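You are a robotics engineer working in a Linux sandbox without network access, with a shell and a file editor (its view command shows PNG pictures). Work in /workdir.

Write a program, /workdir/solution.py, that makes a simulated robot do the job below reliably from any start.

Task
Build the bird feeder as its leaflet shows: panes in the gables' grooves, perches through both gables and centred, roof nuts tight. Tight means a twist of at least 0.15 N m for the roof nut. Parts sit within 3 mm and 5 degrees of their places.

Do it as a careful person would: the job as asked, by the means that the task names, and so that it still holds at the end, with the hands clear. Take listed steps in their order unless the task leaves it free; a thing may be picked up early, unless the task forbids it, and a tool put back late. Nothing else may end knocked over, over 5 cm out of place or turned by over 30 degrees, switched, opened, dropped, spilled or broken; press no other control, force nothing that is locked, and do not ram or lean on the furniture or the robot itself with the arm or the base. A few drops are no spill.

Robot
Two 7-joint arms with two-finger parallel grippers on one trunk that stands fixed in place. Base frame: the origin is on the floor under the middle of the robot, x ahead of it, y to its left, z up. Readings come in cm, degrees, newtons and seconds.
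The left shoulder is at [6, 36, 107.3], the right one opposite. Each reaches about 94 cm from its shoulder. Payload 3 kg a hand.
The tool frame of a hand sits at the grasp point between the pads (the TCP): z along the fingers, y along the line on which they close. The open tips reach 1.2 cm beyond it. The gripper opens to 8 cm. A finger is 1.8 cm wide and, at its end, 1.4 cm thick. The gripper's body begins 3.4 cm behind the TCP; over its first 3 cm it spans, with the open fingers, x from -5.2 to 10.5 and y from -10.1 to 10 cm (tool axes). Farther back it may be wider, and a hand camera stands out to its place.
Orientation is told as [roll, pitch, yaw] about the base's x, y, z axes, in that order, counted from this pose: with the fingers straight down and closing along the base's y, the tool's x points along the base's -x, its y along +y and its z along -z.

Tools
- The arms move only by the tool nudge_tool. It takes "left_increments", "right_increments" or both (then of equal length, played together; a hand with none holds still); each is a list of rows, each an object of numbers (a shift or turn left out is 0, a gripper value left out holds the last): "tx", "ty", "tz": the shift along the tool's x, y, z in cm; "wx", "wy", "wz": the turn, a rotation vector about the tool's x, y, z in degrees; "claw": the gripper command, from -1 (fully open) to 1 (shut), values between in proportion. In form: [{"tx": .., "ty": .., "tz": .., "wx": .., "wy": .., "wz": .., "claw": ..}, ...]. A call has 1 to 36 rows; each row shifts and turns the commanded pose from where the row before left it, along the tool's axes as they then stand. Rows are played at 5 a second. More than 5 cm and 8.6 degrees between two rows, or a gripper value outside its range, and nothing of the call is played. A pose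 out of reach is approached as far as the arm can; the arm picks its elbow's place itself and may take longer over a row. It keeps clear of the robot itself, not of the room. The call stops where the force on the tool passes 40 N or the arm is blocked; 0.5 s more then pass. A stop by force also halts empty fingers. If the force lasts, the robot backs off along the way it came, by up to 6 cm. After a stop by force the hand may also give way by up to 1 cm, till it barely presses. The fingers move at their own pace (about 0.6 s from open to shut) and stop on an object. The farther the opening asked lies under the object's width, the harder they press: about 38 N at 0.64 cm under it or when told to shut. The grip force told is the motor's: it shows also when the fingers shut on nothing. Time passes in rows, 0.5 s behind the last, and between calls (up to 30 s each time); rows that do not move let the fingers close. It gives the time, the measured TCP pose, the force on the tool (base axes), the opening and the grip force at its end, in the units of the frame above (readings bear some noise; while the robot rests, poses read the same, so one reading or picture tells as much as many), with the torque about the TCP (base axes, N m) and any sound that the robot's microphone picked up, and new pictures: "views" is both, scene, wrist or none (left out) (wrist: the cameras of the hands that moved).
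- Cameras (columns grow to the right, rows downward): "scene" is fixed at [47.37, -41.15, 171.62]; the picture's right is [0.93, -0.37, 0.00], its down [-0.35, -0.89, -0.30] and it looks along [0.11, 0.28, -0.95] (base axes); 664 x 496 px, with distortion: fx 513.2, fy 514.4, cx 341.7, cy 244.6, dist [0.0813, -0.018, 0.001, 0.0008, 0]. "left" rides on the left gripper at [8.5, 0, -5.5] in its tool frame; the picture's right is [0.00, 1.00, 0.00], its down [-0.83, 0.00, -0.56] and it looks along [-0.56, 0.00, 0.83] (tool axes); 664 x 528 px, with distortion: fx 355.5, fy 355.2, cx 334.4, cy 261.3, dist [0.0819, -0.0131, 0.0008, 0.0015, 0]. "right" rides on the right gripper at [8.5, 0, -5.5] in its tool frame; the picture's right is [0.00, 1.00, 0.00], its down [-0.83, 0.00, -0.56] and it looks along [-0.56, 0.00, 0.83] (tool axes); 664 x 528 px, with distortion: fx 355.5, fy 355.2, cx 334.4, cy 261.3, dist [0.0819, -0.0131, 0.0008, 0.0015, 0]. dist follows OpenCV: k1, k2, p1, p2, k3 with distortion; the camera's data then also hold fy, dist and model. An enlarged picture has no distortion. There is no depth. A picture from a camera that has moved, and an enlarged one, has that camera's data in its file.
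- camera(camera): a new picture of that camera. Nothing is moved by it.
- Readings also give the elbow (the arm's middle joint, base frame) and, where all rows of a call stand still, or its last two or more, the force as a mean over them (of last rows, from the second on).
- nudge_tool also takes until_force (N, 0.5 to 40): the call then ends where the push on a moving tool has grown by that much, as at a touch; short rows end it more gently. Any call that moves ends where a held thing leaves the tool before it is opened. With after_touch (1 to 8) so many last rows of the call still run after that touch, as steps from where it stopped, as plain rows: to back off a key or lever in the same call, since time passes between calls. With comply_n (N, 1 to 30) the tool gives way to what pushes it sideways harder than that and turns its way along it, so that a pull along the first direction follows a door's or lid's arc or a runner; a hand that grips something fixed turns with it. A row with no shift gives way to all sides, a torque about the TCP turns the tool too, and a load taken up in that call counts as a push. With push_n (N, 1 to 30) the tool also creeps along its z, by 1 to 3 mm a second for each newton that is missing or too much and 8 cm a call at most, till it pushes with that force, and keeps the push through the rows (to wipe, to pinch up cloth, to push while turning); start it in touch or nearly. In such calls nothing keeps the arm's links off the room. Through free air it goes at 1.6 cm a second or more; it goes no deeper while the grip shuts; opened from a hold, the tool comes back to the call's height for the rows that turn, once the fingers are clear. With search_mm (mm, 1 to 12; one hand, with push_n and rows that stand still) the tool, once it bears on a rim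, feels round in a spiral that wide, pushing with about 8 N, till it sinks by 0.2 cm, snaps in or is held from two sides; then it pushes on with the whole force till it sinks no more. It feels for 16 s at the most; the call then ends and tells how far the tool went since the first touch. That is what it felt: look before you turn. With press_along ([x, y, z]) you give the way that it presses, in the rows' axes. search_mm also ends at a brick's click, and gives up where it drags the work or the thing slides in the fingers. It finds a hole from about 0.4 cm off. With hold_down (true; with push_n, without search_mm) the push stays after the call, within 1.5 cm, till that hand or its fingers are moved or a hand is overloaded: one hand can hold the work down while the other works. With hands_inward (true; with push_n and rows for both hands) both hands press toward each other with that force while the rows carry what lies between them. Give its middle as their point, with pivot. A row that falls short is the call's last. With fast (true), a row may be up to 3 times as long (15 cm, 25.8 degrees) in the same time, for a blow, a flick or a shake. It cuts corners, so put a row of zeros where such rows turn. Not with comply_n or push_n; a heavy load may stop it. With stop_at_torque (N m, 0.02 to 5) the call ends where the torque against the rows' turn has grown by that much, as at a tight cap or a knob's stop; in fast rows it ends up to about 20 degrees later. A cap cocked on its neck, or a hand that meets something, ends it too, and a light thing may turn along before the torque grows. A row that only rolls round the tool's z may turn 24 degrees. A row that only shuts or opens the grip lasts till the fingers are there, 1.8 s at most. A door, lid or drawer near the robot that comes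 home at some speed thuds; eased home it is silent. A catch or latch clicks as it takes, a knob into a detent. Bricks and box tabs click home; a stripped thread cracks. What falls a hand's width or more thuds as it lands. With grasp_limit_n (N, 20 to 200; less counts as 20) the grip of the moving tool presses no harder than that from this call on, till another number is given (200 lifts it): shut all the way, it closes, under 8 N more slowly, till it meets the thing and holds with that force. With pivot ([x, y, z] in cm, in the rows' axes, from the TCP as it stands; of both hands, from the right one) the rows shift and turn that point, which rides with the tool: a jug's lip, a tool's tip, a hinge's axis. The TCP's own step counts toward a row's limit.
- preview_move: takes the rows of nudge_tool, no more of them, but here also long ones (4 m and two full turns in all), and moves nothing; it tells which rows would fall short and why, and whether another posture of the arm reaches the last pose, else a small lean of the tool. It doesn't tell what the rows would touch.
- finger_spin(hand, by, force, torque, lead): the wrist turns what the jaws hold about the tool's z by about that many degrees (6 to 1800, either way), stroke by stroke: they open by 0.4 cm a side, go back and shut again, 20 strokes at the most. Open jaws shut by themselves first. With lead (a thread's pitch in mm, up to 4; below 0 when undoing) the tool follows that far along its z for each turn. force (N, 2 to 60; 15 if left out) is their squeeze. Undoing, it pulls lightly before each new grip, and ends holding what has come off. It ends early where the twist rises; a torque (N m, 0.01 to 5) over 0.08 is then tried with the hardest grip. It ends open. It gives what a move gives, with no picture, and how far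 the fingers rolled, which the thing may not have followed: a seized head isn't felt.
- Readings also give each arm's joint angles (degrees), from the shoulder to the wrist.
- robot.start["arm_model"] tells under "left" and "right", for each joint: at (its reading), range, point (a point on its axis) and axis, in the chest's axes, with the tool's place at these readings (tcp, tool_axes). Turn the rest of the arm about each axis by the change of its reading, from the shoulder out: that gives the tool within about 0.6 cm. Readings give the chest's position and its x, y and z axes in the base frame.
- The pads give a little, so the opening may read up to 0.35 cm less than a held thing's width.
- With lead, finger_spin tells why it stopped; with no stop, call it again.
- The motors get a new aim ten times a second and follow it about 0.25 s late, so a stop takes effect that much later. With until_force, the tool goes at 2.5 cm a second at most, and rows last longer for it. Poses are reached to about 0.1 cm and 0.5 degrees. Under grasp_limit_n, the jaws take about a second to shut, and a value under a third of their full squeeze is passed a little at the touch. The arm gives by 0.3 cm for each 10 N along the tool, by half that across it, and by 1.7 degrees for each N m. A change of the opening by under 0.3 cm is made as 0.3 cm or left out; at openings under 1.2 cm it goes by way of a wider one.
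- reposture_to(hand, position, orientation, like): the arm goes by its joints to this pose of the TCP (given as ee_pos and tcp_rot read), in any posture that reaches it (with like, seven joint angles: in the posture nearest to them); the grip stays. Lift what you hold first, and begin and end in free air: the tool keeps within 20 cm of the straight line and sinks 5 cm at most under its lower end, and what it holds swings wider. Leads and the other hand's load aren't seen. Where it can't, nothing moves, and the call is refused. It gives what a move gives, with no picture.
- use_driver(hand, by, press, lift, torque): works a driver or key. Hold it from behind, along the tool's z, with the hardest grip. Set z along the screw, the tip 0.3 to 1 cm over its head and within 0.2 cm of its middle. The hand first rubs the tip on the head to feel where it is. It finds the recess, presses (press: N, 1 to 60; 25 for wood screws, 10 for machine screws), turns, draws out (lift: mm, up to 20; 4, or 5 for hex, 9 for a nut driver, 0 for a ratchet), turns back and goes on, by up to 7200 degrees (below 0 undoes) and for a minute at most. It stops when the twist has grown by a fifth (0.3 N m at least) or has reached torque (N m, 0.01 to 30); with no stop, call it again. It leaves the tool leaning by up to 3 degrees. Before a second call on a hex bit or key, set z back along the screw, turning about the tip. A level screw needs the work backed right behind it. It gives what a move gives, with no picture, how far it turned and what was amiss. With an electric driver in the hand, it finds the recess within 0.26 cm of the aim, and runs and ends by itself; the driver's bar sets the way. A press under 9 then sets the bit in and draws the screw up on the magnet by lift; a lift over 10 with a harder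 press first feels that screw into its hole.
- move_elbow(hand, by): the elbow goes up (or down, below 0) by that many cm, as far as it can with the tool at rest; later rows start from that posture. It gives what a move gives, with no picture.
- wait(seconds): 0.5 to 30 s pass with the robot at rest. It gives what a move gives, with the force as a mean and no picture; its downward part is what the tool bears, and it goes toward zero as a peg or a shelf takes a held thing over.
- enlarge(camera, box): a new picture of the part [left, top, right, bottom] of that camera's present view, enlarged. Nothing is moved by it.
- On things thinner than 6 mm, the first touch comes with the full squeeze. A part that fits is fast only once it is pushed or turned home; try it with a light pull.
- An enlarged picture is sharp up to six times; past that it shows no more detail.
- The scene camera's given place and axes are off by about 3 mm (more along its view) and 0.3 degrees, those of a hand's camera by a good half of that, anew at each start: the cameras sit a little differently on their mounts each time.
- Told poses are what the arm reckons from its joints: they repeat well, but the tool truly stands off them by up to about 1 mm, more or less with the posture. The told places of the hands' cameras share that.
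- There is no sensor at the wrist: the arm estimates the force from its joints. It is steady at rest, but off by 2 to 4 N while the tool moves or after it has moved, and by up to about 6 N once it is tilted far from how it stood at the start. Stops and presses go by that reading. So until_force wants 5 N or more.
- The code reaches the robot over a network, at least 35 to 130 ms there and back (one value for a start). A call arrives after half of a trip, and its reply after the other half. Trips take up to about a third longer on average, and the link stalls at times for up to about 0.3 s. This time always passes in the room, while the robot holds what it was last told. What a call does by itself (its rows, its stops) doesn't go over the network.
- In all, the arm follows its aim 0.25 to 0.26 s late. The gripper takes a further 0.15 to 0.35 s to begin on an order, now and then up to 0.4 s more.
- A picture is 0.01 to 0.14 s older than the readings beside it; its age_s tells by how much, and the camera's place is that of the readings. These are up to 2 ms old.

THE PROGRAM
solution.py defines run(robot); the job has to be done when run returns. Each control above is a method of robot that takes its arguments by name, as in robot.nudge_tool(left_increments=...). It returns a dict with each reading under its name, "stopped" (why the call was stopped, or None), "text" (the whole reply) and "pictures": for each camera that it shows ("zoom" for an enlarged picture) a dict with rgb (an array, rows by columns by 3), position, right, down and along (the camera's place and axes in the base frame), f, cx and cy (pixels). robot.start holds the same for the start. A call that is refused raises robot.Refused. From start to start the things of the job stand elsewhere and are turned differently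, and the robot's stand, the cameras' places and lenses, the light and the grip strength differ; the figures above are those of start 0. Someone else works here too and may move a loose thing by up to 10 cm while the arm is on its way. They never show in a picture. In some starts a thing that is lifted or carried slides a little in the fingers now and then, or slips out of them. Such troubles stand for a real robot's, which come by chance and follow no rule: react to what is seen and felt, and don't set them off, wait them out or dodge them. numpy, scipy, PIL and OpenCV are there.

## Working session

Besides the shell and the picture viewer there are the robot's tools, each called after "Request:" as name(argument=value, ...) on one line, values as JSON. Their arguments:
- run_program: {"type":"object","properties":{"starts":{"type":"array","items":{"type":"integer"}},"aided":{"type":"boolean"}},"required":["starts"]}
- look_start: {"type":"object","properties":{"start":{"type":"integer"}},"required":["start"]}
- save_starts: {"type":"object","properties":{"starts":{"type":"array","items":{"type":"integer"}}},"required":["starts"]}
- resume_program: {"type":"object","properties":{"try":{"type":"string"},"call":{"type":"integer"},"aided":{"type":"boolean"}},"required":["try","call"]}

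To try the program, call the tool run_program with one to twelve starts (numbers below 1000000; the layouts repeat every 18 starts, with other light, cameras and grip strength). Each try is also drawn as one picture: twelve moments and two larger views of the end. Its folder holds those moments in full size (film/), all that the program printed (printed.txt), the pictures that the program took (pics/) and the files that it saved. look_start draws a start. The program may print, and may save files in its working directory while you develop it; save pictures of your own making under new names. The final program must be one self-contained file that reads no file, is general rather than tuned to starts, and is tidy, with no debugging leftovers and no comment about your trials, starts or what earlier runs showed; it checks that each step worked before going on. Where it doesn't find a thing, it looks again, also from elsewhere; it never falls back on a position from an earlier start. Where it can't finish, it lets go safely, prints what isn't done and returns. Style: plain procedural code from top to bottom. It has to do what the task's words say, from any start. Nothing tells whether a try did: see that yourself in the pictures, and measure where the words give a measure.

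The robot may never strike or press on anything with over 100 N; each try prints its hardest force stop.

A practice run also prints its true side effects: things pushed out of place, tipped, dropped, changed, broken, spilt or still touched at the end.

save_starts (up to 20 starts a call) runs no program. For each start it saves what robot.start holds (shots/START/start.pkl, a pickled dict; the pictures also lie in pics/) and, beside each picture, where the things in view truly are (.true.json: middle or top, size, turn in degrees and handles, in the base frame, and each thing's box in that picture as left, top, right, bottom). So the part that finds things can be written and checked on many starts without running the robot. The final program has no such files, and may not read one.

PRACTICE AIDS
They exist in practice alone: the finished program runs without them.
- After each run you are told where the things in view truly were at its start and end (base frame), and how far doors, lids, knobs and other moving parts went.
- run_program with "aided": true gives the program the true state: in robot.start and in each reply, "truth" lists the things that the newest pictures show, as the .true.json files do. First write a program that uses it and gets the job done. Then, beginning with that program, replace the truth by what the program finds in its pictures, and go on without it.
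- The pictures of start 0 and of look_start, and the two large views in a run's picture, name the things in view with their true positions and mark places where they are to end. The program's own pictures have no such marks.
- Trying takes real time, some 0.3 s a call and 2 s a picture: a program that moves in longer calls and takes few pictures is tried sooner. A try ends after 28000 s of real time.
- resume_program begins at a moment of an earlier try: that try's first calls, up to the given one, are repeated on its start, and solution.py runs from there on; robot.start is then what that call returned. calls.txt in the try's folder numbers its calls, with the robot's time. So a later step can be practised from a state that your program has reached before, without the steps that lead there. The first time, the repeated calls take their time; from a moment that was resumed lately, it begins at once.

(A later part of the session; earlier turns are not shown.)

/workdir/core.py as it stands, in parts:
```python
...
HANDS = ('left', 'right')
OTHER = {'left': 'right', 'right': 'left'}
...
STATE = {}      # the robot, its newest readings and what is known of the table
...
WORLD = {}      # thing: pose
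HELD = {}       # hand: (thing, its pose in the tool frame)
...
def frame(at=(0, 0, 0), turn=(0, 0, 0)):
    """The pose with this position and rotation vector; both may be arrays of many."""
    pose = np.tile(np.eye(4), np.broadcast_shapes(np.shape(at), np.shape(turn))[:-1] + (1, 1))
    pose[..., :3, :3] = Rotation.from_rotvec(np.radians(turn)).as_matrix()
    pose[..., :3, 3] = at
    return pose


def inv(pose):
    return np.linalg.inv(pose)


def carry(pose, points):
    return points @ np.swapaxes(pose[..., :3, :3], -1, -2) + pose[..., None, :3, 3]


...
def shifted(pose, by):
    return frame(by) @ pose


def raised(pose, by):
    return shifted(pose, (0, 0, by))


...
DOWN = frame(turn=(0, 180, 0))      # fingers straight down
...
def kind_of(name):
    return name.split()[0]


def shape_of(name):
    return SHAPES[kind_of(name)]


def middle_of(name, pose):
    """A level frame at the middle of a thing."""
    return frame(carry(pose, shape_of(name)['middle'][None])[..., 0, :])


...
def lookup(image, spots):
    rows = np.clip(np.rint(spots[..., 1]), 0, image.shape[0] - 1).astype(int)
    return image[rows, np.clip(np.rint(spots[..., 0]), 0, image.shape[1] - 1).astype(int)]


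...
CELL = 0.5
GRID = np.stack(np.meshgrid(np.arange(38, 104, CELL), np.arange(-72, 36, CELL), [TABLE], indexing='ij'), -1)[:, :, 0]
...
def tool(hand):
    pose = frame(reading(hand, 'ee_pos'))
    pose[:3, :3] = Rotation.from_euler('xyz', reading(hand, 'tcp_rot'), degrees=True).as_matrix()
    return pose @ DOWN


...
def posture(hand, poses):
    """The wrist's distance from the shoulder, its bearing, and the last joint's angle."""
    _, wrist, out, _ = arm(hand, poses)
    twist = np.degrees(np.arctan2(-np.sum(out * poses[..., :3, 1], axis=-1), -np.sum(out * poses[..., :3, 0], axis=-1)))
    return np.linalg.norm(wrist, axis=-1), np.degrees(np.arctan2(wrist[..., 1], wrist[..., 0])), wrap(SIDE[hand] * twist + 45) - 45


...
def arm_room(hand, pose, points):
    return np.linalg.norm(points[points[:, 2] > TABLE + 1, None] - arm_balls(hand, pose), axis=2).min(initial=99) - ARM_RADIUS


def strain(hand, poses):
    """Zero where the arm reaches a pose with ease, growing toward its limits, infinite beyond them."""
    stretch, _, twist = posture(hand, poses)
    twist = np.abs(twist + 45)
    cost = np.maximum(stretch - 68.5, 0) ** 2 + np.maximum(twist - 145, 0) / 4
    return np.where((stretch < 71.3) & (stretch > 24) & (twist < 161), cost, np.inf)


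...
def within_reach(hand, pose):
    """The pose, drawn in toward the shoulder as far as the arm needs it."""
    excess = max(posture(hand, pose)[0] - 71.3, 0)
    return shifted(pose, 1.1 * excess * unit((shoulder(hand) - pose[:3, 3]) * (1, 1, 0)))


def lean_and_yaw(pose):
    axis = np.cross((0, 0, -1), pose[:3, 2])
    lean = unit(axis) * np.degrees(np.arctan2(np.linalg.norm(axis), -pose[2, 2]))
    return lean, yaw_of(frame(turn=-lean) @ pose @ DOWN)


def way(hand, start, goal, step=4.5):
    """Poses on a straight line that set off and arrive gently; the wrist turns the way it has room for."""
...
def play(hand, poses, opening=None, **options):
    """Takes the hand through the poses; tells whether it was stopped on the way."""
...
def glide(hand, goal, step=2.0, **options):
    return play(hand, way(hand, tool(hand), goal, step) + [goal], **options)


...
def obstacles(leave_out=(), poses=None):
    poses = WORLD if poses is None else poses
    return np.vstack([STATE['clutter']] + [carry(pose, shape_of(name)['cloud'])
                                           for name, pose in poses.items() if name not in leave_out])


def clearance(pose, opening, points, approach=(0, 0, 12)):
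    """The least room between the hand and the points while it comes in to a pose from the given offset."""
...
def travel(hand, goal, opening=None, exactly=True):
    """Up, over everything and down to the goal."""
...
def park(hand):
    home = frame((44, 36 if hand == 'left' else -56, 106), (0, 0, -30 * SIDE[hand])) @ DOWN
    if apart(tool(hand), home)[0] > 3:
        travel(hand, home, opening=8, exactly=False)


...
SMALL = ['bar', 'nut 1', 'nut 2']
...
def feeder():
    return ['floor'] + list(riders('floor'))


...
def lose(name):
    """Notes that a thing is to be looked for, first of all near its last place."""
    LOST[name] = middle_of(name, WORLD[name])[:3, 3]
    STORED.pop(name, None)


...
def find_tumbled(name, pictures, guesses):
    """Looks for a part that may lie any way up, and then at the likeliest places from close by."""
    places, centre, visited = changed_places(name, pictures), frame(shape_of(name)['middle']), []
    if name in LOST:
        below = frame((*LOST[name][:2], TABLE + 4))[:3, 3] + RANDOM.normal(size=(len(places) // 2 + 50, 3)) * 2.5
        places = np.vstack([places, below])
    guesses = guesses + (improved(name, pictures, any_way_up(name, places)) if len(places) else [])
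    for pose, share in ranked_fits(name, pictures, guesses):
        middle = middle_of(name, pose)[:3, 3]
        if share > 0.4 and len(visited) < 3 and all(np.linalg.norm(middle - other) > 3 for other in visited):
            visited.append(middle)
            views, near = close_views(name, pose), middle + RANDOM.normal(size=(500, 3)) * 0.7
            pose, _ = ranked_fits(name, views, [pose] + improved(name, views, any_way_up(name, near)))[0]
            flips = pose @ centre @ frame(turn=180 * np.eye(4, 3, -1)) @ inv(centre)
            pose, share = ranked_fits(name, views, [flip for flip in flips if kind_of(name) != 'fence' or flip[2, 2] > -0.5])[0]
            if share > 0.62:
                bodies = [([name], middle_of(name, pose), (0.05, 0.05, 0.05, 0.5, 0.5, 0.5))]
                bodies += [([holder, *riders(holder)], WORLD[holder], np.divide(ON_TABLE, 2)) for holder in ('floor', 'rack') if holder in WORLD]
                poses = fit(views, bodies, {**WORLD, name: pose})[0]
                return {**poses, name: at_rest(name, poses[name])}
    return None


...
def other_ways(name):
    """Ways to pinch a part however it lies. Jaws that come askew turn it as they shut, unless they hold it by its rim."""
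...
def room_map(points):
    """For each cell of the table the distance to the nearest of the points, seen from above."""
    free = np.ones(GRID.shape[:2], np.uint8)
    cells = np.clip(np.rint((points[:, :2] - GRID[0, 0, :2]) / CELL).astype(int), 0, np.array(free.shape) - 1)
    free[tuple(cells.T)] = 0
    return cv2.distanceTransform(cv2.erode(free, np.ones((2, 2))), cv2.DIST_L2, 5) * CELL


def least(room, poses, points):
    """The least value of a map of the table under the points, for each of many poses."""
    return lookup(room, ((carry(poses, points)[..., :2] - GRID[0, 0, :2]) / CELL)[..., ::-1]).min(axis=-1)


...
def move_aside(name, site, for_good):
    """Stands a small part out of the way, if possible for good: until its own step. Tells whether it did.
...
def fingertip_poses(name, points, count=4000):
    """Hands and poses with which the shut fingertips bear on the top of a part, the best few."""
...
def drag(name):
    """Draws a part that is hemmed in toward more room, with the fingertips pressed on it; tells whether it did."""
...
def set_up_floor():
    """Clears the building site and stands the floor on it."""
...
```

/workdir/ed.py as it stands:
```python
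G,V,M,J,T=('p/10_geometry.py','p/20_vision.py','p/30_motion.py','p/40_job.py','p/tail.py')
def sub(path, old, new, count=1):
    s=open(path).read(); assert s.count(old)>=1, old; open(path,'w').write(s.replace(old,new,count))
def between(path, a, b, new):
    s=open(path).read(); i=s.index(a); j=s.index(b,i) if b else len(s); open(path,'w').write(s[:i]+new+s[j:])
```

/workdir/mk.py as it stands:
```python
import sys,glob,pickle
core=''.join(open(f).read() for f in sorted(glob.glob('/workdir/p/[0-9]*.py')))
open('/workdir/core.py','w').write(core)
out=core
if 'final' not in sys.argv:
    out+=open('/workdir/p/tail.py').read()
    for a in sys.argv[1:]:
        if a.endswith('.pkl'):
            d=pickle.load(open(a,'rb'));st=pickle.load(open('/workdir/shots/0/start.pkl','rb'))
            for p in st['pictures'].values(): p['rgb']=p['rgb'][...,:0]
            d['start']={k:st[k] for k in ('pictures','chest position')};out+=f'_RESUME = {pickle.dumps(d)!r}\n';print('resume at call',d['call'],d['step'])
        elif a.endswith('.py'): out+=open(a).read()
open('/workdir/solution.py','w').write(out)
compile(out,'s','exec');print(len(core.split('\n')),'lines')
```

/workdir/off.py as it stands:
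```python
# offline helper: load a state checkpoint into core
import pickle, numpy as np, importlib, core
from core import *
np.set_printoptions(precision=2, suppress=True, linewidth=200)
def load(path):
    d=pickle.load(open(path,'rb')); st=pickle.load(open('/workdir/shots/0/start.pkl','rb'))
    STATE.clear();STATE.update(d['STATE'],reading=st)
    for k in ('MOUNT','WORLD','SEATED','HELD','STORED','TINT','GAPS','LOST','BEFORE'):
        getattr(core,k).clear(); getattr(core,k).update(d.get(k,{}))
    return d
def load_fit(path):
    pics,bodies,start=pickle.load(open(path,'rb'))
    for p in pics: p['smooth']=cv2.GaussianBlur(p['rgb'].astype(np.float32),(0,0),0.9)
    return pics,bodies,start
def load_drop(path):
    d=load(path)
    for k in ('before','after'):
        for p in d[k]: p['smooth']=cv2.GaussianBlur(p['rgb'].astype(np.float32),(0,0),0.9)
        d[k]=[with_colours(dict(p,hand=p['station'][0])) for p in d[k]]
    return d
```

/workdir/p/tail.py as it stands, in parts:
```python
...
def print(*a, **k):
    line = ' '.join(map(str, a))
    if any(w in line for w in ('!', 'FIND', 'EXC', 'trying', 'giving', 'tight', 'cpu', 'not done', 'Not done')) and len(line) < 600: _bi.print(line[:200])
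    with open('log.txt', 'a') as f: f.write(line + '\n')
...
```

```bash
cd /workdir && grep -n "seat\|slid\|DROP\|==" runs/035_start88/log.txt | cut -c1-200 | head -30; ls runs/037_start88/ runs/037_start88/pics | head -60; cut -c1-200 runs/037_start88/log.txt | head -24
```

```text
1:[307s c103] == fence 1
12:[373s c129] ! DROP fence 1 row 8 of 34 at [63.16, 3.24, 93.14]
26:[465s c159]   slid: left 0.03 F [-3.7, 2.2, 4.4] off [ 0.06 -0.05  0.03] q [ 44.  61. -14.  67.  15.  54.  28.] pred 35
29:[475s c164]   seat fence 1 [ 0.03 -0.03 -0.01] [ 0.12 -0.02 -0.02]
30:[475s c164] == fence 2
35:[516s c180] ! DROP fence 2 row 11 of 33 at [67.11, -3.48, 95.65]
57:[680s c229]   slid: left -0.03 F [-1.8, -0.1, 4.3] off [-0.05  0.02 -0.03] q [ -10.   48.   30.  101.  -35.   40. -142.] pred -163
60:[690s c234]   seat fence 2 [-0.05 -0.03  0.  ] [-0.33  0.01 -0.01]
61:[690s c234] == gable 1
66:[728s c248] ! DROP gable 1 row 6 of 25 at [79.31, -4.44, 100.6]
80:[830s c281]   slid: left 0.01 F [-0.4, 1.6, 0.8] off [ 0.   -0.03  0.01] q [ -9.  48.  25.  91.  17.  41. -96.] pred -108
83:[837s c286]   seat gable 1 [-0.02 -0.    0.  ] [0.06 0.02 0.27]
84:[837s c286] == gable 2
90:[878s c301] ! DROP gable 2 row 13 of 55 at [82.65, -3.15, 103.84]
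runs/037_start88/:
best001.jpg
best001.pkl
best002.jpg
best002.pkl
best003.jpg
best003.pkl
best004.jpg
best004.pkl
best005.jpg
best005.pkl
best006.jpg
best006.pkl
calls.txt
film
film.png
find316_gable2.pkl
find335_gable2.pkl
log.txt
pics
printed.txt
solution.py
state_gable2.pkl

runs/037_start88/pics:
355_zoom.json
355_zoom.png
357_zoom.json
357_zoom.png
360_zoom.json
360_zoom.png
363_zoom.json
363_zoom.png
366_zoom.json
366_zoom.png
376_zoom.json
376_zoom.png
379_zoom.json
379_zoom.png
382_zoom.json
382_zoom.png
384_zoom.json
384_zoom.png
386_zoom.json
386_zoom.png
390_zoom.json
390_zoom.png
392_zoom.json
392_zoom.png
394_zoom.json
394_zoom.png
396_zoom.json
396_zoom.png
398_zoom.json
398_zoom.png
400_zoom.json
400_zoom.png
402_zoom.json
402_zoom.png
404_zoom.json
[880s c303] == gable 2
[892s c308]   cand gable 2 [(0.76, array([79.5, -2.5])), (0.88, array([79.5, -5. ])), (0.81, array([80.5, -3.5])), (0.77, array([78., -4.]))]
[892s c308]   best001 gable 2 share 0.51 [81.66 -5.06 79.68] z [-0.4   0.51  0.77] y [-0.71  0.36 -0.6 ] low -0.08 others [0.49 0.41 0.22 0.2  0.17 0.15 0.14 0.14 0.11]
[926s c316]   best002 gable 2 share 0.81 [81.12 -6.97 76.26] z [-0.84 -0.53  0.11] y [-0.16  0.05 -0.99] low 0.25 others [0.23 0.2  0.22]
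[926s c316]   best003 gable 2 share 0.88 [81.12 -6.96 76.06] z [-0.84 -0.53  0.11] y [-0.16  0.05 -0.99] low 0.05 others [0.69 0.23 0.19]
[926s c316] FIND gable 2 [86.82  1.19] -> (array([86.18, -3.81]), 121)
[926s c316]   other ways gable 2 0 1.1s
[966s c321] ! dragged True gable 2 [  2.   -11.33   0.  ]
the gable had to be drawn out first; trying again
[982s c327]   elbow right [-63.  10.  68. 101.  -8.  88.   7.] [  0.   4.  -0. 101.   0.  87.   0.]
[982s c328]   cand gable 2 [(0.65, array([80. , -8.5])), (0.54, array([ 79. , -14.5])), (0.67, array([ 79. , -18.5])), (0.57, array([79.5, -6.5]))]
[982s c328]   best004 gable 2 share 0.51 [ 82.7  -17.53  76.35] z [-0.89 -0.45  0.06] y [-0.09  0.04 -1.  ] low 0.94 others [0.44 0.46 0.43 0.36 0.45 0.38 0.38 0.28 0.22]
[1015s c335]   best005 gable 2 share 0.91 [ 83.88 -16.7   74.74] z [-0.92 -0.38 -0.01] y [ 0.01  0.   -1.  ] low 0.10 others [0.91 0.71 0.29]
[1015s c335]   best006 gable 2 share 0.91 [ 83.89 -16.7   74.63] z [-0.92 -0.38 -0.  ] y [ 0.  0. -1.] low 0.00 others [0.71 0.2  0.16]
[1015s c335] FIND gable 2 [ 88.18 -15.13] -> (array([ 89.42, -14.41]), 113)
[1015s c335]   other ways gable 2 0 0.5s
[1015s c335] ! dragged False gable 2 [0. 0. 0.]
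the gable cannot be taken from where it lies; trying again
[1040s c340]   other ways gable 2 0 0.5s
[1040s c340] ! dragged False gable 2 [0. 0. 0.]
the gable cannot be taken from where it lies; trying again
[1050s c344]   other ways gable 2 0 0.6s
[1050s c344] ! dragged False gable 2 [0. 0. 0.]
the gable cannot be taken from where it lies; trying again
```

View /workdir/runs/037_start88/film.png

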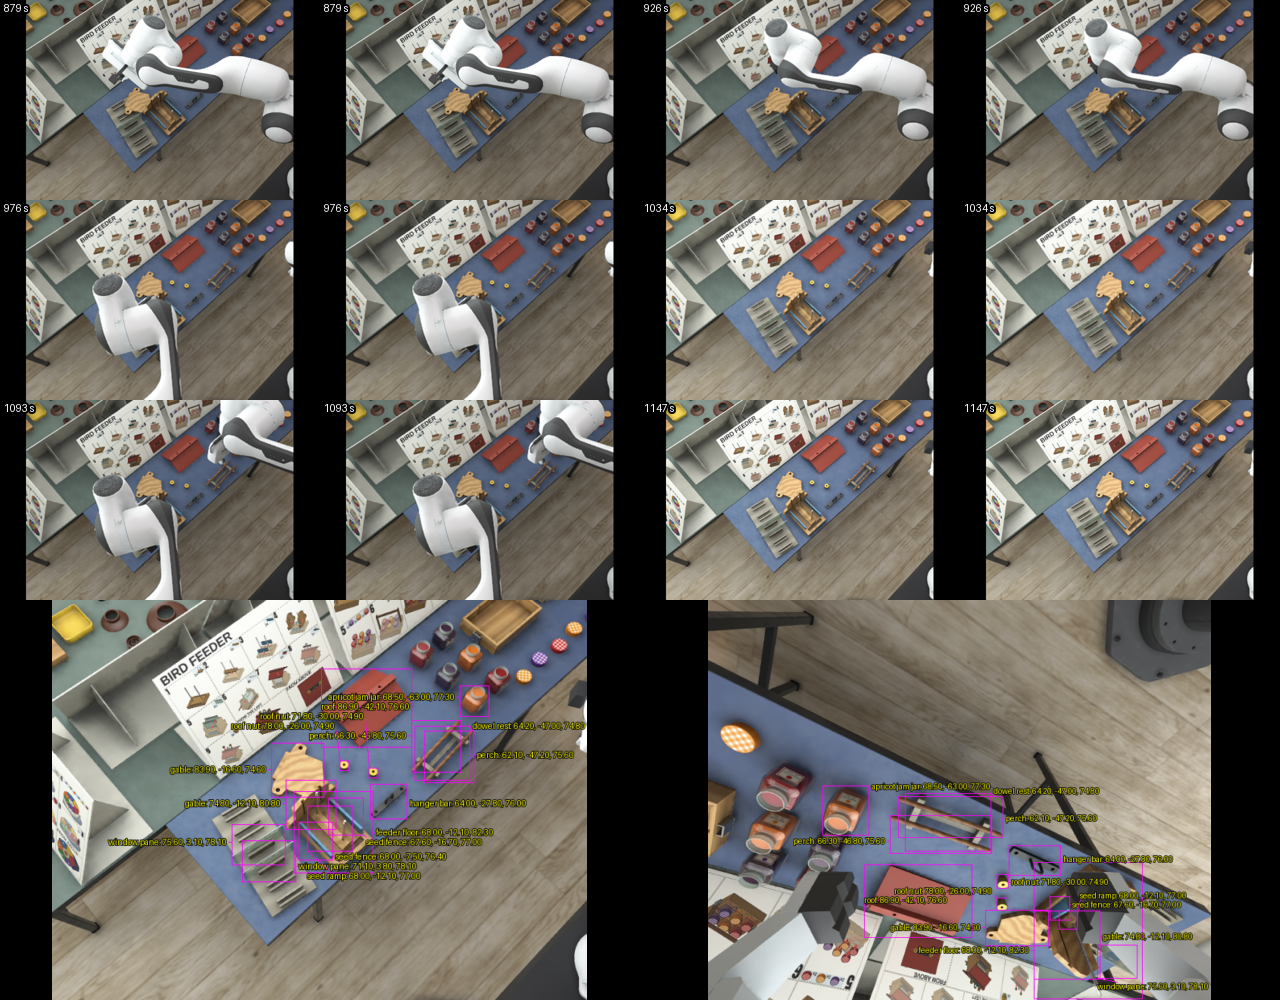

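```bash
cd /workdir && stat -c '%y %n' runs/030_*/log.txt runs/030_*/state_set_up_floor.pkl runs/029*/log.txt | sort; grep -h "leaves\|left the\|slip\|not in the hand" runs/0[0-3]*/printed.txt | cut -c1-170 | head -30
```

```text
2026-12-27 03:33:54.624643515 +0000 runs/029_start71/log.txt
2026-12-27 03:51:04.687889590 +0000 runs/030_start88/state_set_up_floor.pkl
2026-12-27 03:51:04.730910533 +0000 runs/030_start72/state_set_up_floor.pkl
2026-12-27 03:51:05.084797716 +0000 runs/030_start82/state_set_up_floor.pkl
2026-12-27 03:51:05.276023712 +0000 runs/030_start80/state_set_up_floor.pkl
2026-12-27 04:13:19.974501950 +0000 runs/030_start82/log.txt
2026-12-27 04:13:26.186484834 +0000 runs/030_start72/log.txt
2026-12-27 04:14:02.216956327 +0000 runs/030_start80/log.txt
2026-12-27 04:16:06.048744869 +0000 runs/030_start88/log.txt
[541s c220]   ! stopped in row 8 (left hand): the held thing left the tool; th ['stopped in row 8 (left hand): the held thing left the tool; the commanded pose is now the
[541s c220]   ! stopped in row 8 (left hand): the held thing left the tool; th ['stopped in row 8 (left hand): the held thing left the tool; the commanded pose is now the
the bar slipped out of the hand; trying again
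[247s c97]   ! stopped in row 4 (right hand): the held thing left the tool; t  ([63.23, -36.91, 85.73], 0.0, 'ramp')
[679s c272]   ! stopped in row 9 (left hand): the held thing left the tool; th  ([66.03, 5.07, 98.4], 0.0, 'pane 2')
the nut is not in the hand; trying again
the nut is not in the hand; trying again
[76s c26]   ! stopped in row 7 (right hand): the held thing left the tool; t  ([64.5, -19.81, 78.8], 0.0, 'nut 1')
[1000s c392]   ! stopped in row 6 (right hand): the held thing left the tool; t  ([63.96, -48.07, 88.47], 0.0, 'bar')
[182s c65]   ! stopped in row 6 (right hand): the held thing left the tool; t  ([72.98, -42.66, 77.48], 0.0, 'ramp')
the ramp slipped out of the hand; trying again
[218s c81]   ! stopped in row 7 (right hand): the held thing left the tool; t ['heard: thud'] ([72.91, -42.73, 90.79], 0.0, 'ramp')
[364s c137]   ! stopped in row 22 (left hand): the held thing left the tool; t ['heard: thud'] ([67.3, -5.73, 93.14], 0.0, 'fence 1')
[207s c71]   ! stopped in row 5 (right hand): the held thing left the tool; t  ([72.94, -42.88, 77.29], 2.21, 'ramp')
the ramp is not in the hand; trying again
[692s c254]   ! stopped in row 9 (left hand): the held thing left the tool; th  ([75.53, 2.85, 83.98], 0.0, 'pane 2')
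the pane is not in the hand; trying again
the fence is not in the hand; trying again
the pane is not in the hand; trying again
```

```bash
cd /workdir && cat > e1.py <<'E'
from ed import *
between(J,"def ways_out(name):","def fingertip_poses(",'''@contextlib.contextmanager
def supposing(poses):
    """For planning: the things lie at these poses, and those without one are gone."""
    known = dict(WORLD)
    WORLD.clear()
    WORLD.update({name: pose for name, pose in {**known, **poses}.items() if pose is not None})
    yield
    WORLD.update(known)


def ways_out(name):
    """Shifts over the table that would let a part be pinched, then those that would at least give it more room."""
    pose, shape, points = WORLD[name], shape_of(name), obstacles([name])
    middle, cloud = middle_of(name, pose), carry(pose, shape['cloud'])
    room, near = np.minimum(room_map(points), STATE['rim'] + 1), points[np.linalg.norm(points - middle[:3, 3], axis=1) < 26]

    def gain(shift):
        stretch = min(posture(hand, shifted(middle, shift) @ DOWN)[0] for hand in HANDS)
        spare = lookup(room, ((cloud[:, :2] + shift[:2] - GRID[0, 0, :2]) / CELL)[:, ::-1])
        return np.minimum(spare, 4).mean() - max(stretch - 66, 0) / 5 - np.linalg.norm(shift) / 50

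    def sunk(shift):
        local = carry(inv(shifted(pose, shift)), near)
        return np.sum((local @ shape['hull'][:, :3].T + shape['hull'][:, 3]).max(axis=1) < -0.15)

    shifts, now, stuck = [], gain(np.zeros(3)), sunk(np.zeros(3))
    for direction in frame(turn=np.outer(range(0, 360, 10), (0, 0, 1)))[:, :3, 0]:
        for shift in np.outer(np.arange(1, 18, 0.5), direction):
            if sunk(shift) > stuck + 4 or least(STATE['rim'], shifted(middle, shift), np.zeros((1, 3))) < 3.5:
                break
            shifts.append(shift)
    tried, freeing = [], []
    for shift in sorted(shifts, key=gain, reverse=True):
        if len(tried) < 16 and all(np.linalg.norm(shift - other) > 2 for other in tried):
            tried.append(shift)
            with supposing({name: shifted(pose, shift)}):
                freeing += [shift] * any(way['cost'] < 9 for way in other_ways(name))
    return freeing + [shift for shift in tried if gain(shift) > now + 0.15]


''')
between(J,"def drag(name):","def set_up_floor():",'''def drag(name):
    """Draws a part that is hemmed in toward more room, with the fingertips pressed on it; tells whether it did."""
    points, loose = obstacles([name]), [small for small in SMALL if small not in feeder() + [name]]
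    points = points[np.linalg.norm(points - WORLD[name][:3, 3], axis=1) < 40]
    with supposing(dict.fromkeys(loose)):
        shifts, fixed = ways_out(name), obstacles([name])
    for shift, (hand, start) in itertools.product(shifts, fingertip_poses(name, points)):
        end, goal = shifted(start, shift), shifted(WORLD[name], shift)
        if strain(hand, end) < 8 and clearance(end, 0, fixed, -shift) > 0.3 and arm_room(hand, end, fixed) > 0:
            swept = room_map(np.vstack([carry(shifted(goal, -part * shift), shape_of(name)['cloud']) for part in (0, 0.3, 0.6)]))
            for small in loose:
                if least(swept, WORLD[small], shape_of(small)['cloud']) < 1:
                    move_aside(small, middle_of(name, goal), False)
            park(OTHER[hand])
            travel(hand, within_reach(hand, raised(start, 3)), opening=0)
            play(hand, [raised(start, height) for height in np.arange(2.8, -1, -0.2)], until_force=6)
            glide(hand, shifted(tool(hand), shift), 0.4, push_n=7, press_along=list(-start[2, :3]))
            glide(hand, within_reach(hand, raised(tool(hand), 6)))
            WORLD[name] = goal
            lose(name)
            return True
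    return False


''')
E
python e1.py; python mk.py >/dev/null && cat > t21.py <<'E'
from off import *
import core,time
for f in ('runs/036_start88/find316_gable2.pkl','runs/037_start88/find335_gable2.pkl'):
  d=load('runs/035_start88/state_slip303.pkl')
  pics,g,W,c,S=pickle.load(open(f,'rb'))
  WORLD.clear();WORLD.update(W);STATE.update(S);HELD.clear()
  name='gable 2'
  t=time.time()
  with supposing(dict.fromkeys(SMALL)): w=ways_out(name); fixed=obstacles([name])
  print(np.array(w)[:,:2].tolist())
  points = obstacles([name]);points = points[np.linalg.norm(points - WORLD[name][:3, 3], axis=1) < 40]
  st=fingertip_poses(name,points);print(len(st),time.time()-t)
  for shift, (hand, start) in itertools.product(w, st):
    end = shifted(start, shift)
    if strain(hand, end) < 8 and clearance(end, 0, fixed, -shift) > 0.3 and arm_room(hand, end, fixed) > 0:
        print(shift,hand,start[:3,3],lean_and_yaw(start));break
  print(time.time()-t, list(WORLD))
E
python t21.py | cut -c1-600
```

```text
[[-3.774758283725532e-15, -17.0], [-3.774758283725532e-15, -17.0], [-3.219646771412954e-15, -14.5], [2.7783708426708786, -15.75692404819533], [2.344250398503554, -13.29490466566481], [-2.6645352591003757e-15, -12.0], [1.9101299543362291, -10.832885283134289], [3.420201433256691, -9.396926207859083], [1.4760095101689044, -8.37086590060377], [4.275251791570864, -11.746157759823854], [5.130302149885036, -14.095389311788624], [-1.5543122344752192e-15, -7.0], [2.3941410032796835, -6.5778483455013586], [4.250000000000002, -7.3612159321677275], [5.814342436536375, -15.974774553360442], [5.50000000000
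13 18.10248351097107
[ -0. -17.   0.] right [ 82.01 -10.48  77.67] (array([ 9.94, -5.65,  0.  ]), np.float64(-173.03255479602143))
18.13184404373169 ['rack', 'pane 1', 'pane 2', 'rest', 'perch 1', 'perch 2', 'floor', 'roof', 'ramp', 'fence 1', 'fence 2', 'gable 1', 'gable 2', 'bar', 'nut 1', 'nut 2']
[[-4.7500000000000036, -8.227241335952165], [-3.591211504919519, -9.866772518252038], [-4.7500000000000036, -8.227241335952165], [-3.500000000000002, -6.062177826491069], [-1.2155372436685121, -6.893654271085457], [-3.591211504919519, -9.866772518252038], [-1.7101007166283424, -4.698463103929542], [-1.5628335990023727, -8.863269777109874], [-1.5000000000000009, -2.598076211353315]]
30 15.552042961120605
[-4.75 -8.23  0.  ] right [ 83.13 -16.35  76.61] (array([13.37, -7.82,  0.  ]), np.float64(165.3389619135043))
15.56598448753357 ['rack', 'pane 1', 'pane 2', 'rest', 'perch 1', 'perch 2', 'floor', 'roof', 'ramp', 'fence 1', 'fence 2', 'gable 1', 'gable 2', 'bar', 'nut 1', 'nut 2']
```

```bash
cd /workdir && cat > xd.py <<'E'
_DROP = {'pane 1': 0.3, 'pane 2': 0.42}
_COUNT = 3
TRIES = 8
E
python mk.py runs/035_start88/state_slip303.pkl xd.py
```

```text
resume at call 303 gable 2
1882 lines
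```

Request:
resume_program(try="035_start88", call=303)

```text
start 88: the program ran to its end; ended at 1969 s after 327 calls; force stops 0; side effects: none; picture: runs/038_start88/film.png
truly, at the start (base frame, cm): feeder floor middle [84.1, -20.6, 82.3], turned -113.0 degrees; gable middle [80.9, 2.2, 80.6], turned -9.0 degrees; seed fence middle [62.4, 5.1, 76.2], turned -99.0 degrees; window pane middle [71.0, 3.7, 78.1], turned -99.0 degrees; perch middle [62.1, -47.2, 75.6], turned -85.0 degrees; gable middle [86.8, 1.3, 80.6], turned -9.0 degrees; seed fence middle [66.6, 4.4, 76.2], turned -99.0 degrees; window pane middle [75.5, 3.0, 78.1], turned -99.0 degrees; perch middle [66.3, -46.8, 75.6], turned -85.0 degrees; seed ramp middle [73.5, -44.1, 75.0], turned -68.0 degrees; roof middle [86.9, -42.1, 76.6], turned -90.0 degrees; hanger bar middle [63.0, -22.9, 76.0], turned -112.0 degrees; roof nut middle [72.5, -21.8, 74.9], turned -14.0 degrees; roof nut middle [71.8, -30.0, 74.9], turned -81.0 degrees; dowel rest middle [64.2, -47.0, 74.8], turned -85.0 degrees; apricot jam jar middle [68.5, -63.0, 77.3], turned -86.0 degrees
truly, at the end (base frame, cm): feeder floor middle [68.0, -12.1, 82.3], turned 0.0 degrees; gable middle [74.8, -12.1, 80.8], turned 0.0 degrees; seed fence middle [68.0, -7.5, 76.4], turned 0.0 degrees; window pane middle [68.1, -9.6, 81.9], turned 0.0 degrees; perch middle [62.1, -47.2, 75.6], turned -85.0 degrees; gable middle [61.2, -12.1, 80.8], turned 180.0 degrees; seed fence middle [67.6, -16.7, 77.0], turned 0.0 degrees; window pane middle [68.1, -14.7, 81.9], turned -180.0 degrees; perch middle [66.3, -46.8, 75.6], turned -85.0 degrees; seed ramp middle [68.0, -12.1, 77.0], turned 0.0 degrees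; roof middle [86.9, -42.6, 76.6], turned -88.0 degrees; hanger bar middle [73.0, -46.1, 76.0], turned -90.0 degrees; roof nut middle [75.0, -56.0, 74.9], turned -2.0 degrees; roof nut middle [80.0, -55.0, 74.9], turned 43.0 degrees; dowel rest middle [64.2, -47.0, 74.8], turned -85.0 degrees; apricot jam jar middle [68.5, -63.0, 77.3], turned -86.0 degrees
[926s c316] FIND gable 2 [86.82  1.19] -> (array([86.18, -3.8 ]), 121)
[977s c326]   ! stopped in row 11 (right hand): the held thing left the tool;   ([76.08, -34.07, 79.05], 0.0, 'nut 1')
[977s c326]   ! off goal right [ 75.  -38.   77.9] [ 0. -0.  0.] 0.0 by [ 4.23 26.3 ] joints [-14.  50.  19.  88. -20.  44. -13.] pred [61. -2. -2.]
the right hand was stopped on its way; trying again
[1012s c338] FIND nut 1 [ 78.05 -26.05] -> (array([ 76.64, -31.86]), 167)
[1061s c343] ! dragged True gable 2 [  0. -17.   0.]
the gable had to be drawn out first; trying again
[1109s c357] FIND gable 2 [ 86.16 -20.93] -> (array([ 87.58, -20.97]), 104)
[1265s c403] ! dragged True gable 2 [-12.12  -7.     0.  ]
the gable had to be drawn out first; trying again
[1306s c416] FIND gable 2 [ 75.45 -27.97] -> (array([ 75.61, -27.83]), 106)
[1449s c464]   ! None ['heard: thud'] ([70.8, 2.66, 94.68], 1.46, 'pane 1')
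[1450s c465] ! DROP pane 1 row 6 of 28 at [70.79, 2.64, 94.65]
[1452s c466]   ! off goal left [67.98 -9.6  93.58] [-0. -0. -0.] 0.0 by [12.61 91.  ] joints [ 17.  40.  14.  79. -10.  62. -59.] pred [ 69. -36.  36.]
the left hand was stopped on its way; trying again
[1494s c479] FIND pane 1 [71.07  3.73] -> (array([71.58,  6.12]), 92)
[1658s c534] ! DROP pane 2 row 10 of 32 at [74.03, -0.79, 98.24]
[1659s c535]   ! off goal left [ 68.05 -14.84  93.58] [ -0. -10.  -0.] -0.0 by [15.97 77.39] joints [ 24.  45.   5.  66.   3.  65. -51.] pred [ 69. -41.  44.]
the left hand was stopped on its way; trying again
[1730s c556] FIND pane 2 [75.63  3.03] -> None
[1769s c566] FIND pane 2 [75.63  3.03] -> None
[1821s c580] FIND pane 2 [75.63  3.03] -> (array([72.25,  5.9 ]), 87)
Not done []
cpu 333 end [1969s c630]
```

```bash
cd /workdir; sed -n '/== pane 2/,$p' runs/038_start88/log.txt | cut -c1-220 | head -50
```

```text
[1617s c518] == pane 2
[1629s c522] take pane 2 left cost 3.0 grip [0.  0.  6.4] lean/yaw [-10.   2.   0.] -99.0 stretch/q7 [ 67.7 -82.2]
[1640s c525]   fit37 pane 2 q0.82 d[-0.04  0.07  0.05] [-0.04 -0.08  0.13] sway 0.02/0.02
[1654s c532]   took pane 2 gap 0.25 32.0
[1658s c534] ! DROP pane 2 row 10 of 32 at [74.03, -0.79, 98.24]
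[1659s c535]   ! off goal left [ 68.05 -14.84  93.58] [ -0. -10.  -0.] -0.0 by [15.97 77.39] joints [ 24.  45.   5.  66.   3.  65. -51.] pred [ 69. -41.  44.]
t: 1659.3 left_ee_pos: [74.03, -0.79, 98.25] left_tcp_rot: [-0.8, -7.8, -77.3] left_force: [-1.1, 0.6, 1.1] left_mean force: [-1.09, 0.54, 1.15] left_wrist_torque: [-0.15, -0.12, -0.05] left_finger_gap: 0.0 left_grasp_fo
the left hand was stopped on its way; trying again
[1667s c540]   cand pane 2 [(0.82, array([77.,  6.])), (0.75, array([77. ,  4.5])), (0.8, array([77. ,  7.5])), (0.93, array([73. ,  5.5]))]
[1667s c540]   best038 pane 2 share 0.93 [75.51  5.72 77.23] z [ 0.9  -0.02  0.45] y [ 0.44 -0.07 -0.89] low 1.22 others [0.92 0.92 0.5  0.49 0.44 0.4  0.42 0.38 0.35]
[1700s c548]   best039 pane 2 share 0.62 [75.45  5.81 77.34] z [ 0.92 -0.03  0.4 ] y [ 0.4  -0.06 -0.92] low 1.51 others [0.62 0.61 0.61]
[1700s c548]   best040 pane 2 share 0.62 [75.44  5.82 77.36] z [ 0.92 -0.03  0.4 ] y [-0.4   0.06  0.92] low 1.54 others [0.62 0.53 0.52]
[1730s c556]   best041 pane 2 share 0.64 [75.46  5.78 77.36] z [ 0.92 -0.03  0.4 ] y [-0.4   0.06  0.92] low 1.53 others [0.63 0.61 0.14]
[1730s c556]   best042 pane 2 share 0.60 [75.46  5.78 77.35] z [ 0.92 -0.03  0.4 ] y [-0.39  0.06  0.92] low 1.52 others [0.6  0.52 0.51]
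[1730s c556] FIND pane 2 [75.63  3.03] -> None
[1743s c558]   cand pane 2 [(0.62, array([77.5,  7. ])), (0.6, array([80., 13.])), (0.61, array([76.5,  6. ])), (0.62, array([79. , 11.5]))]
[1743s c558]   best043 pane 2 share 0.75 [75.28  5.91 77.89] z [ 0.94 -0.02  0.33] y [ 0.33  0.08 -0.94] low 2.11 others [0.68 0.64 0.36 0.36 0.36 0.38 0.36 0.34 0.35]
[1769s c566]   best044 pane 2 share 0.60 [75.44  5.79 77.4 ] z [ 0.92 -0.03  0.4 ] y [-0.4   0.06  0.92] low 1.59 others [0.6  0.57 0.58]
[1769s c566]   best045 pane 2 share 0.61 [75.45  5.79 77.38] z [ 0.92 -0.03  0.4 ] y [-0.4   0.06  0.92] low 1.57 others [0.62 0.51 0.52]
[1769s c566] FIND pane 2 [75.63  3.03] -> None
[1789s c569]   elbow left [ 66.  18. -33.  86.  16.  89.  32.] [36. 15.  4. 87.  6. 88. 38.]
[1792s c572]   cand pane 2 [(0.73, array([73.5, 11. ])), (0.53, array([ 95. , -43.5])), (0.48, array([ 95. , -46.5])), (0.46, array([95. , -4.5]))]
[1792s c572]   best046 pane 2 share 0.95 [75.11  5.74 77.88] z [ 0.91 -0.02  0.41] y [ 0.41 -0.03 -0.91] low 2.22 others [0.92 0.91 0.47 0.   0.42 0.42 0.42 0.42 0.39]
[1821s c580]   best047 pane 2 share 0.60 [75.46  5.81 77.37] z [ 0.92 -0.03  0.4 ] y [ 0.4  -0.06 -0.92] low 1.56 others [0.61 0.61 0.58]
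[1821s c580]   best048 pane 2 share 0.62 [75.46  5.81 77.37] z [ 0.92 -0.03  0.4 ] y [-0.4   0.06  0.92] low 1.56 others [0.61 0.52 0.53]
[1821s c580] FIND pane 2 [75.63  3.03] -> (array([72.25,  5.9 ]), 87)
[1821s c580]   other ways pane 2 12 3.0s
[1821s c580] take pane 2 left cost 6.4 grip [4.5 0.6 3.5] lean/yaw [ -3. -23.  -0.] -92.0 stretch/q7 [ 59.7 -52.1]
[1847s c583]   fit49 pane 2 q0.79 d[-0.05  0.07 -0.01] [-0.07  0.02 -0.12] sway 0.00/0.01
[1861s c590]   took pane 2 gap 6.93 31.6
[1861s c590]   next grip right False [-5.6  0.   3.5] [1. 0. 0.] cost 0.0
[1861s c590]   meeting [64.5  6.  90.6] [(array([-45.,  -0.,  -0.]), -90, array([  57.,  -15., -122.])), (array([45., -0.,  0.]), 0, array([ 59.,  25., -18.]))]
[1869s c594]   best050 pane 2 share 0.78 [68.01  5.86 90.58] z [ 1. -0. -0.] y [0.   0.72 0.7 ] low 11.73 others [0.77 0.76 0.77]
[1869s c594]   held off [0.19 0.95] gap 6.93
[1888s c600]   next grip left True [0.  0.  6.4] [ 0.17 -0.   -0.98] cost 2.1
[1888s c600]   meeting [67.61  3.32 91.28] [(array([40.,  8.,  0.]), 86, array([ 63.,  24., -89.])), (array([-40.,   8.,   0.]), -86, array([ 59., -15., -99.]))]
[1896s c604]   best051 pane 2 share 0.80 [67.97  6.74 93.69] z [0.12 0.74 0.66] y [-0.98 -0.    0.17] low 12.67 others [0.78 0.7  0.66]
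[1896s c604]   held off [0.55 1.91] gap 0.25
[1924s c614]   fit52 pane 2 q0.78 d[-0.28  0.02  0.62] [-0.5  -1.96  0.08] | floor q0.80 d[ 0.03  0.06 -0.02] [0.1  0.02 0.25] sway 0.03/0.02 0.07/0.10
[1924s c614]   fit53 pane 2 q0.68 d[-0.29  0.    0.63] [ 1.85 -1.99  0.5 ] | floor q0.79 d[ 0.03  0.05 -0.03] [0.09 0.02 0.25] sway 0.02/0.03 0.07/0.09
[1934s c619]   fit54 pane 2 q0.77 d[-0.02  0.01  0.01] [-0.07  0.04  0.06] | floor q0.76 d[-0.   -0.03 -0.01] [ 0.    0.01 -0.03] sway 0.01/0.01 0.06/0.09
[1934s c619]   fit55 pane 2 q0.78 d[-0.02  0.01  0.01] [-0.07  0.04  0.08] | floor q0.76 d[-0.   -0.03 -0.01] [ 0.    0.01 -0.04] sway 0.01/0.01 0.06/0.09
[1950s c623]   slid: left 0.05 F [-0.9, -0.1, 5.8] off [-0.07  0.04  0.05] q [  23.   63.   31.   60.  -42.   58. -122.] pred -133
[1959s c628]   fit56 floor q0.67 d[-0.01  0.01  0.07] [-0.12 -0.06 -0.03] sway 0.11/0.12 0.10/0.23
[1959s c628]   fit57 pane 2 q0.90 d[-0.    0.02  0.05] [ 0.24 -0.05  0.17] | floor q0.74 d[ 0.01 -0.01  0.  ] [ 0.01 -0.   -0.01] sway 0.08/0.12 0.07/0.05
[1959s c628]   seat pane 2 [0.01 0.01 0.05] [ 0.25 -0.05  0.18]
Not done []
shares {'rack': [0.82, 0.85, 0.88, 0.86, 0.86, 0.69, 0.79, 0.89], 'rest': [0.73, 0.74, 0.75, 0.77, 0.73, 0.75, 0.75, 0.74], 'floor': [0.79, 0.78, 0.78, 0.79, 0.79, 0.8, 0.81, 0.83], 'roof': [0.97, 0.96, 0.97, 0.97, 0.98,
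cpu 333 end [1969s c630]
```

View /workdir/runs/038_start88/best045.jpg

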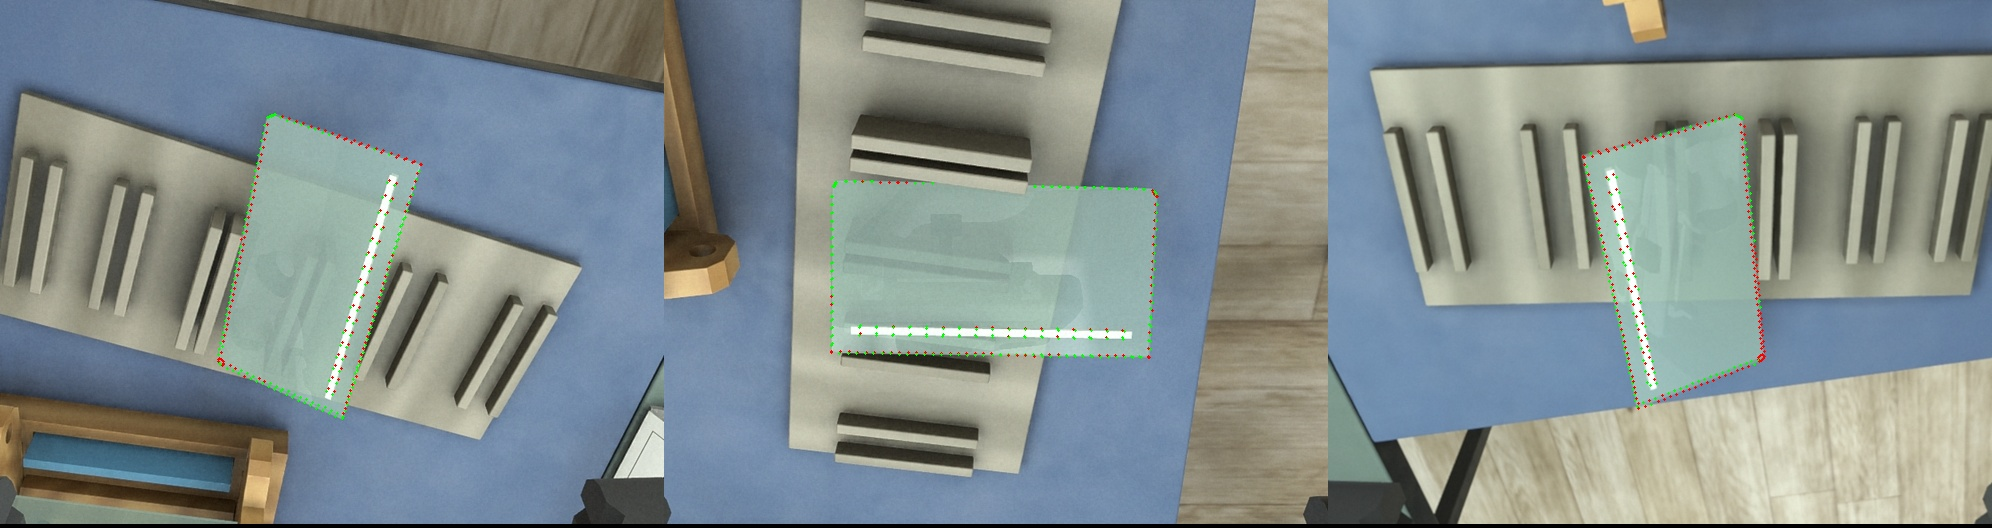

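```bash
cd /workdir && cat > e1.py <<'E'
from ed import *
sub(J,"            if share > 0.62:\n","            if share > (0.5 if kind_of(name) == 'pane' else 0.62):\n")
E
python e1.py; cat > xd.py <<'E'
_run2 = run
def run(robot):
    r = np.random.default_rng(int(robot.start['pictures']['left']['rgb'].sum()))
    for n in ('floor', 'ramp', 'perch 1', 'perch 2', 'roof', 'bar', 'nut 1', 'nut 2'):
        f = r.uniform(0.08, 0.55)
        if r.random() < 0.7: _DROP[n] = f
    print('! drops', {k: round(v, 2) for k, v in _DROP.items()})
    _run2(robot)
TRIES = 8
E
python mk.py xd.py
```

```text
1882 lines
```

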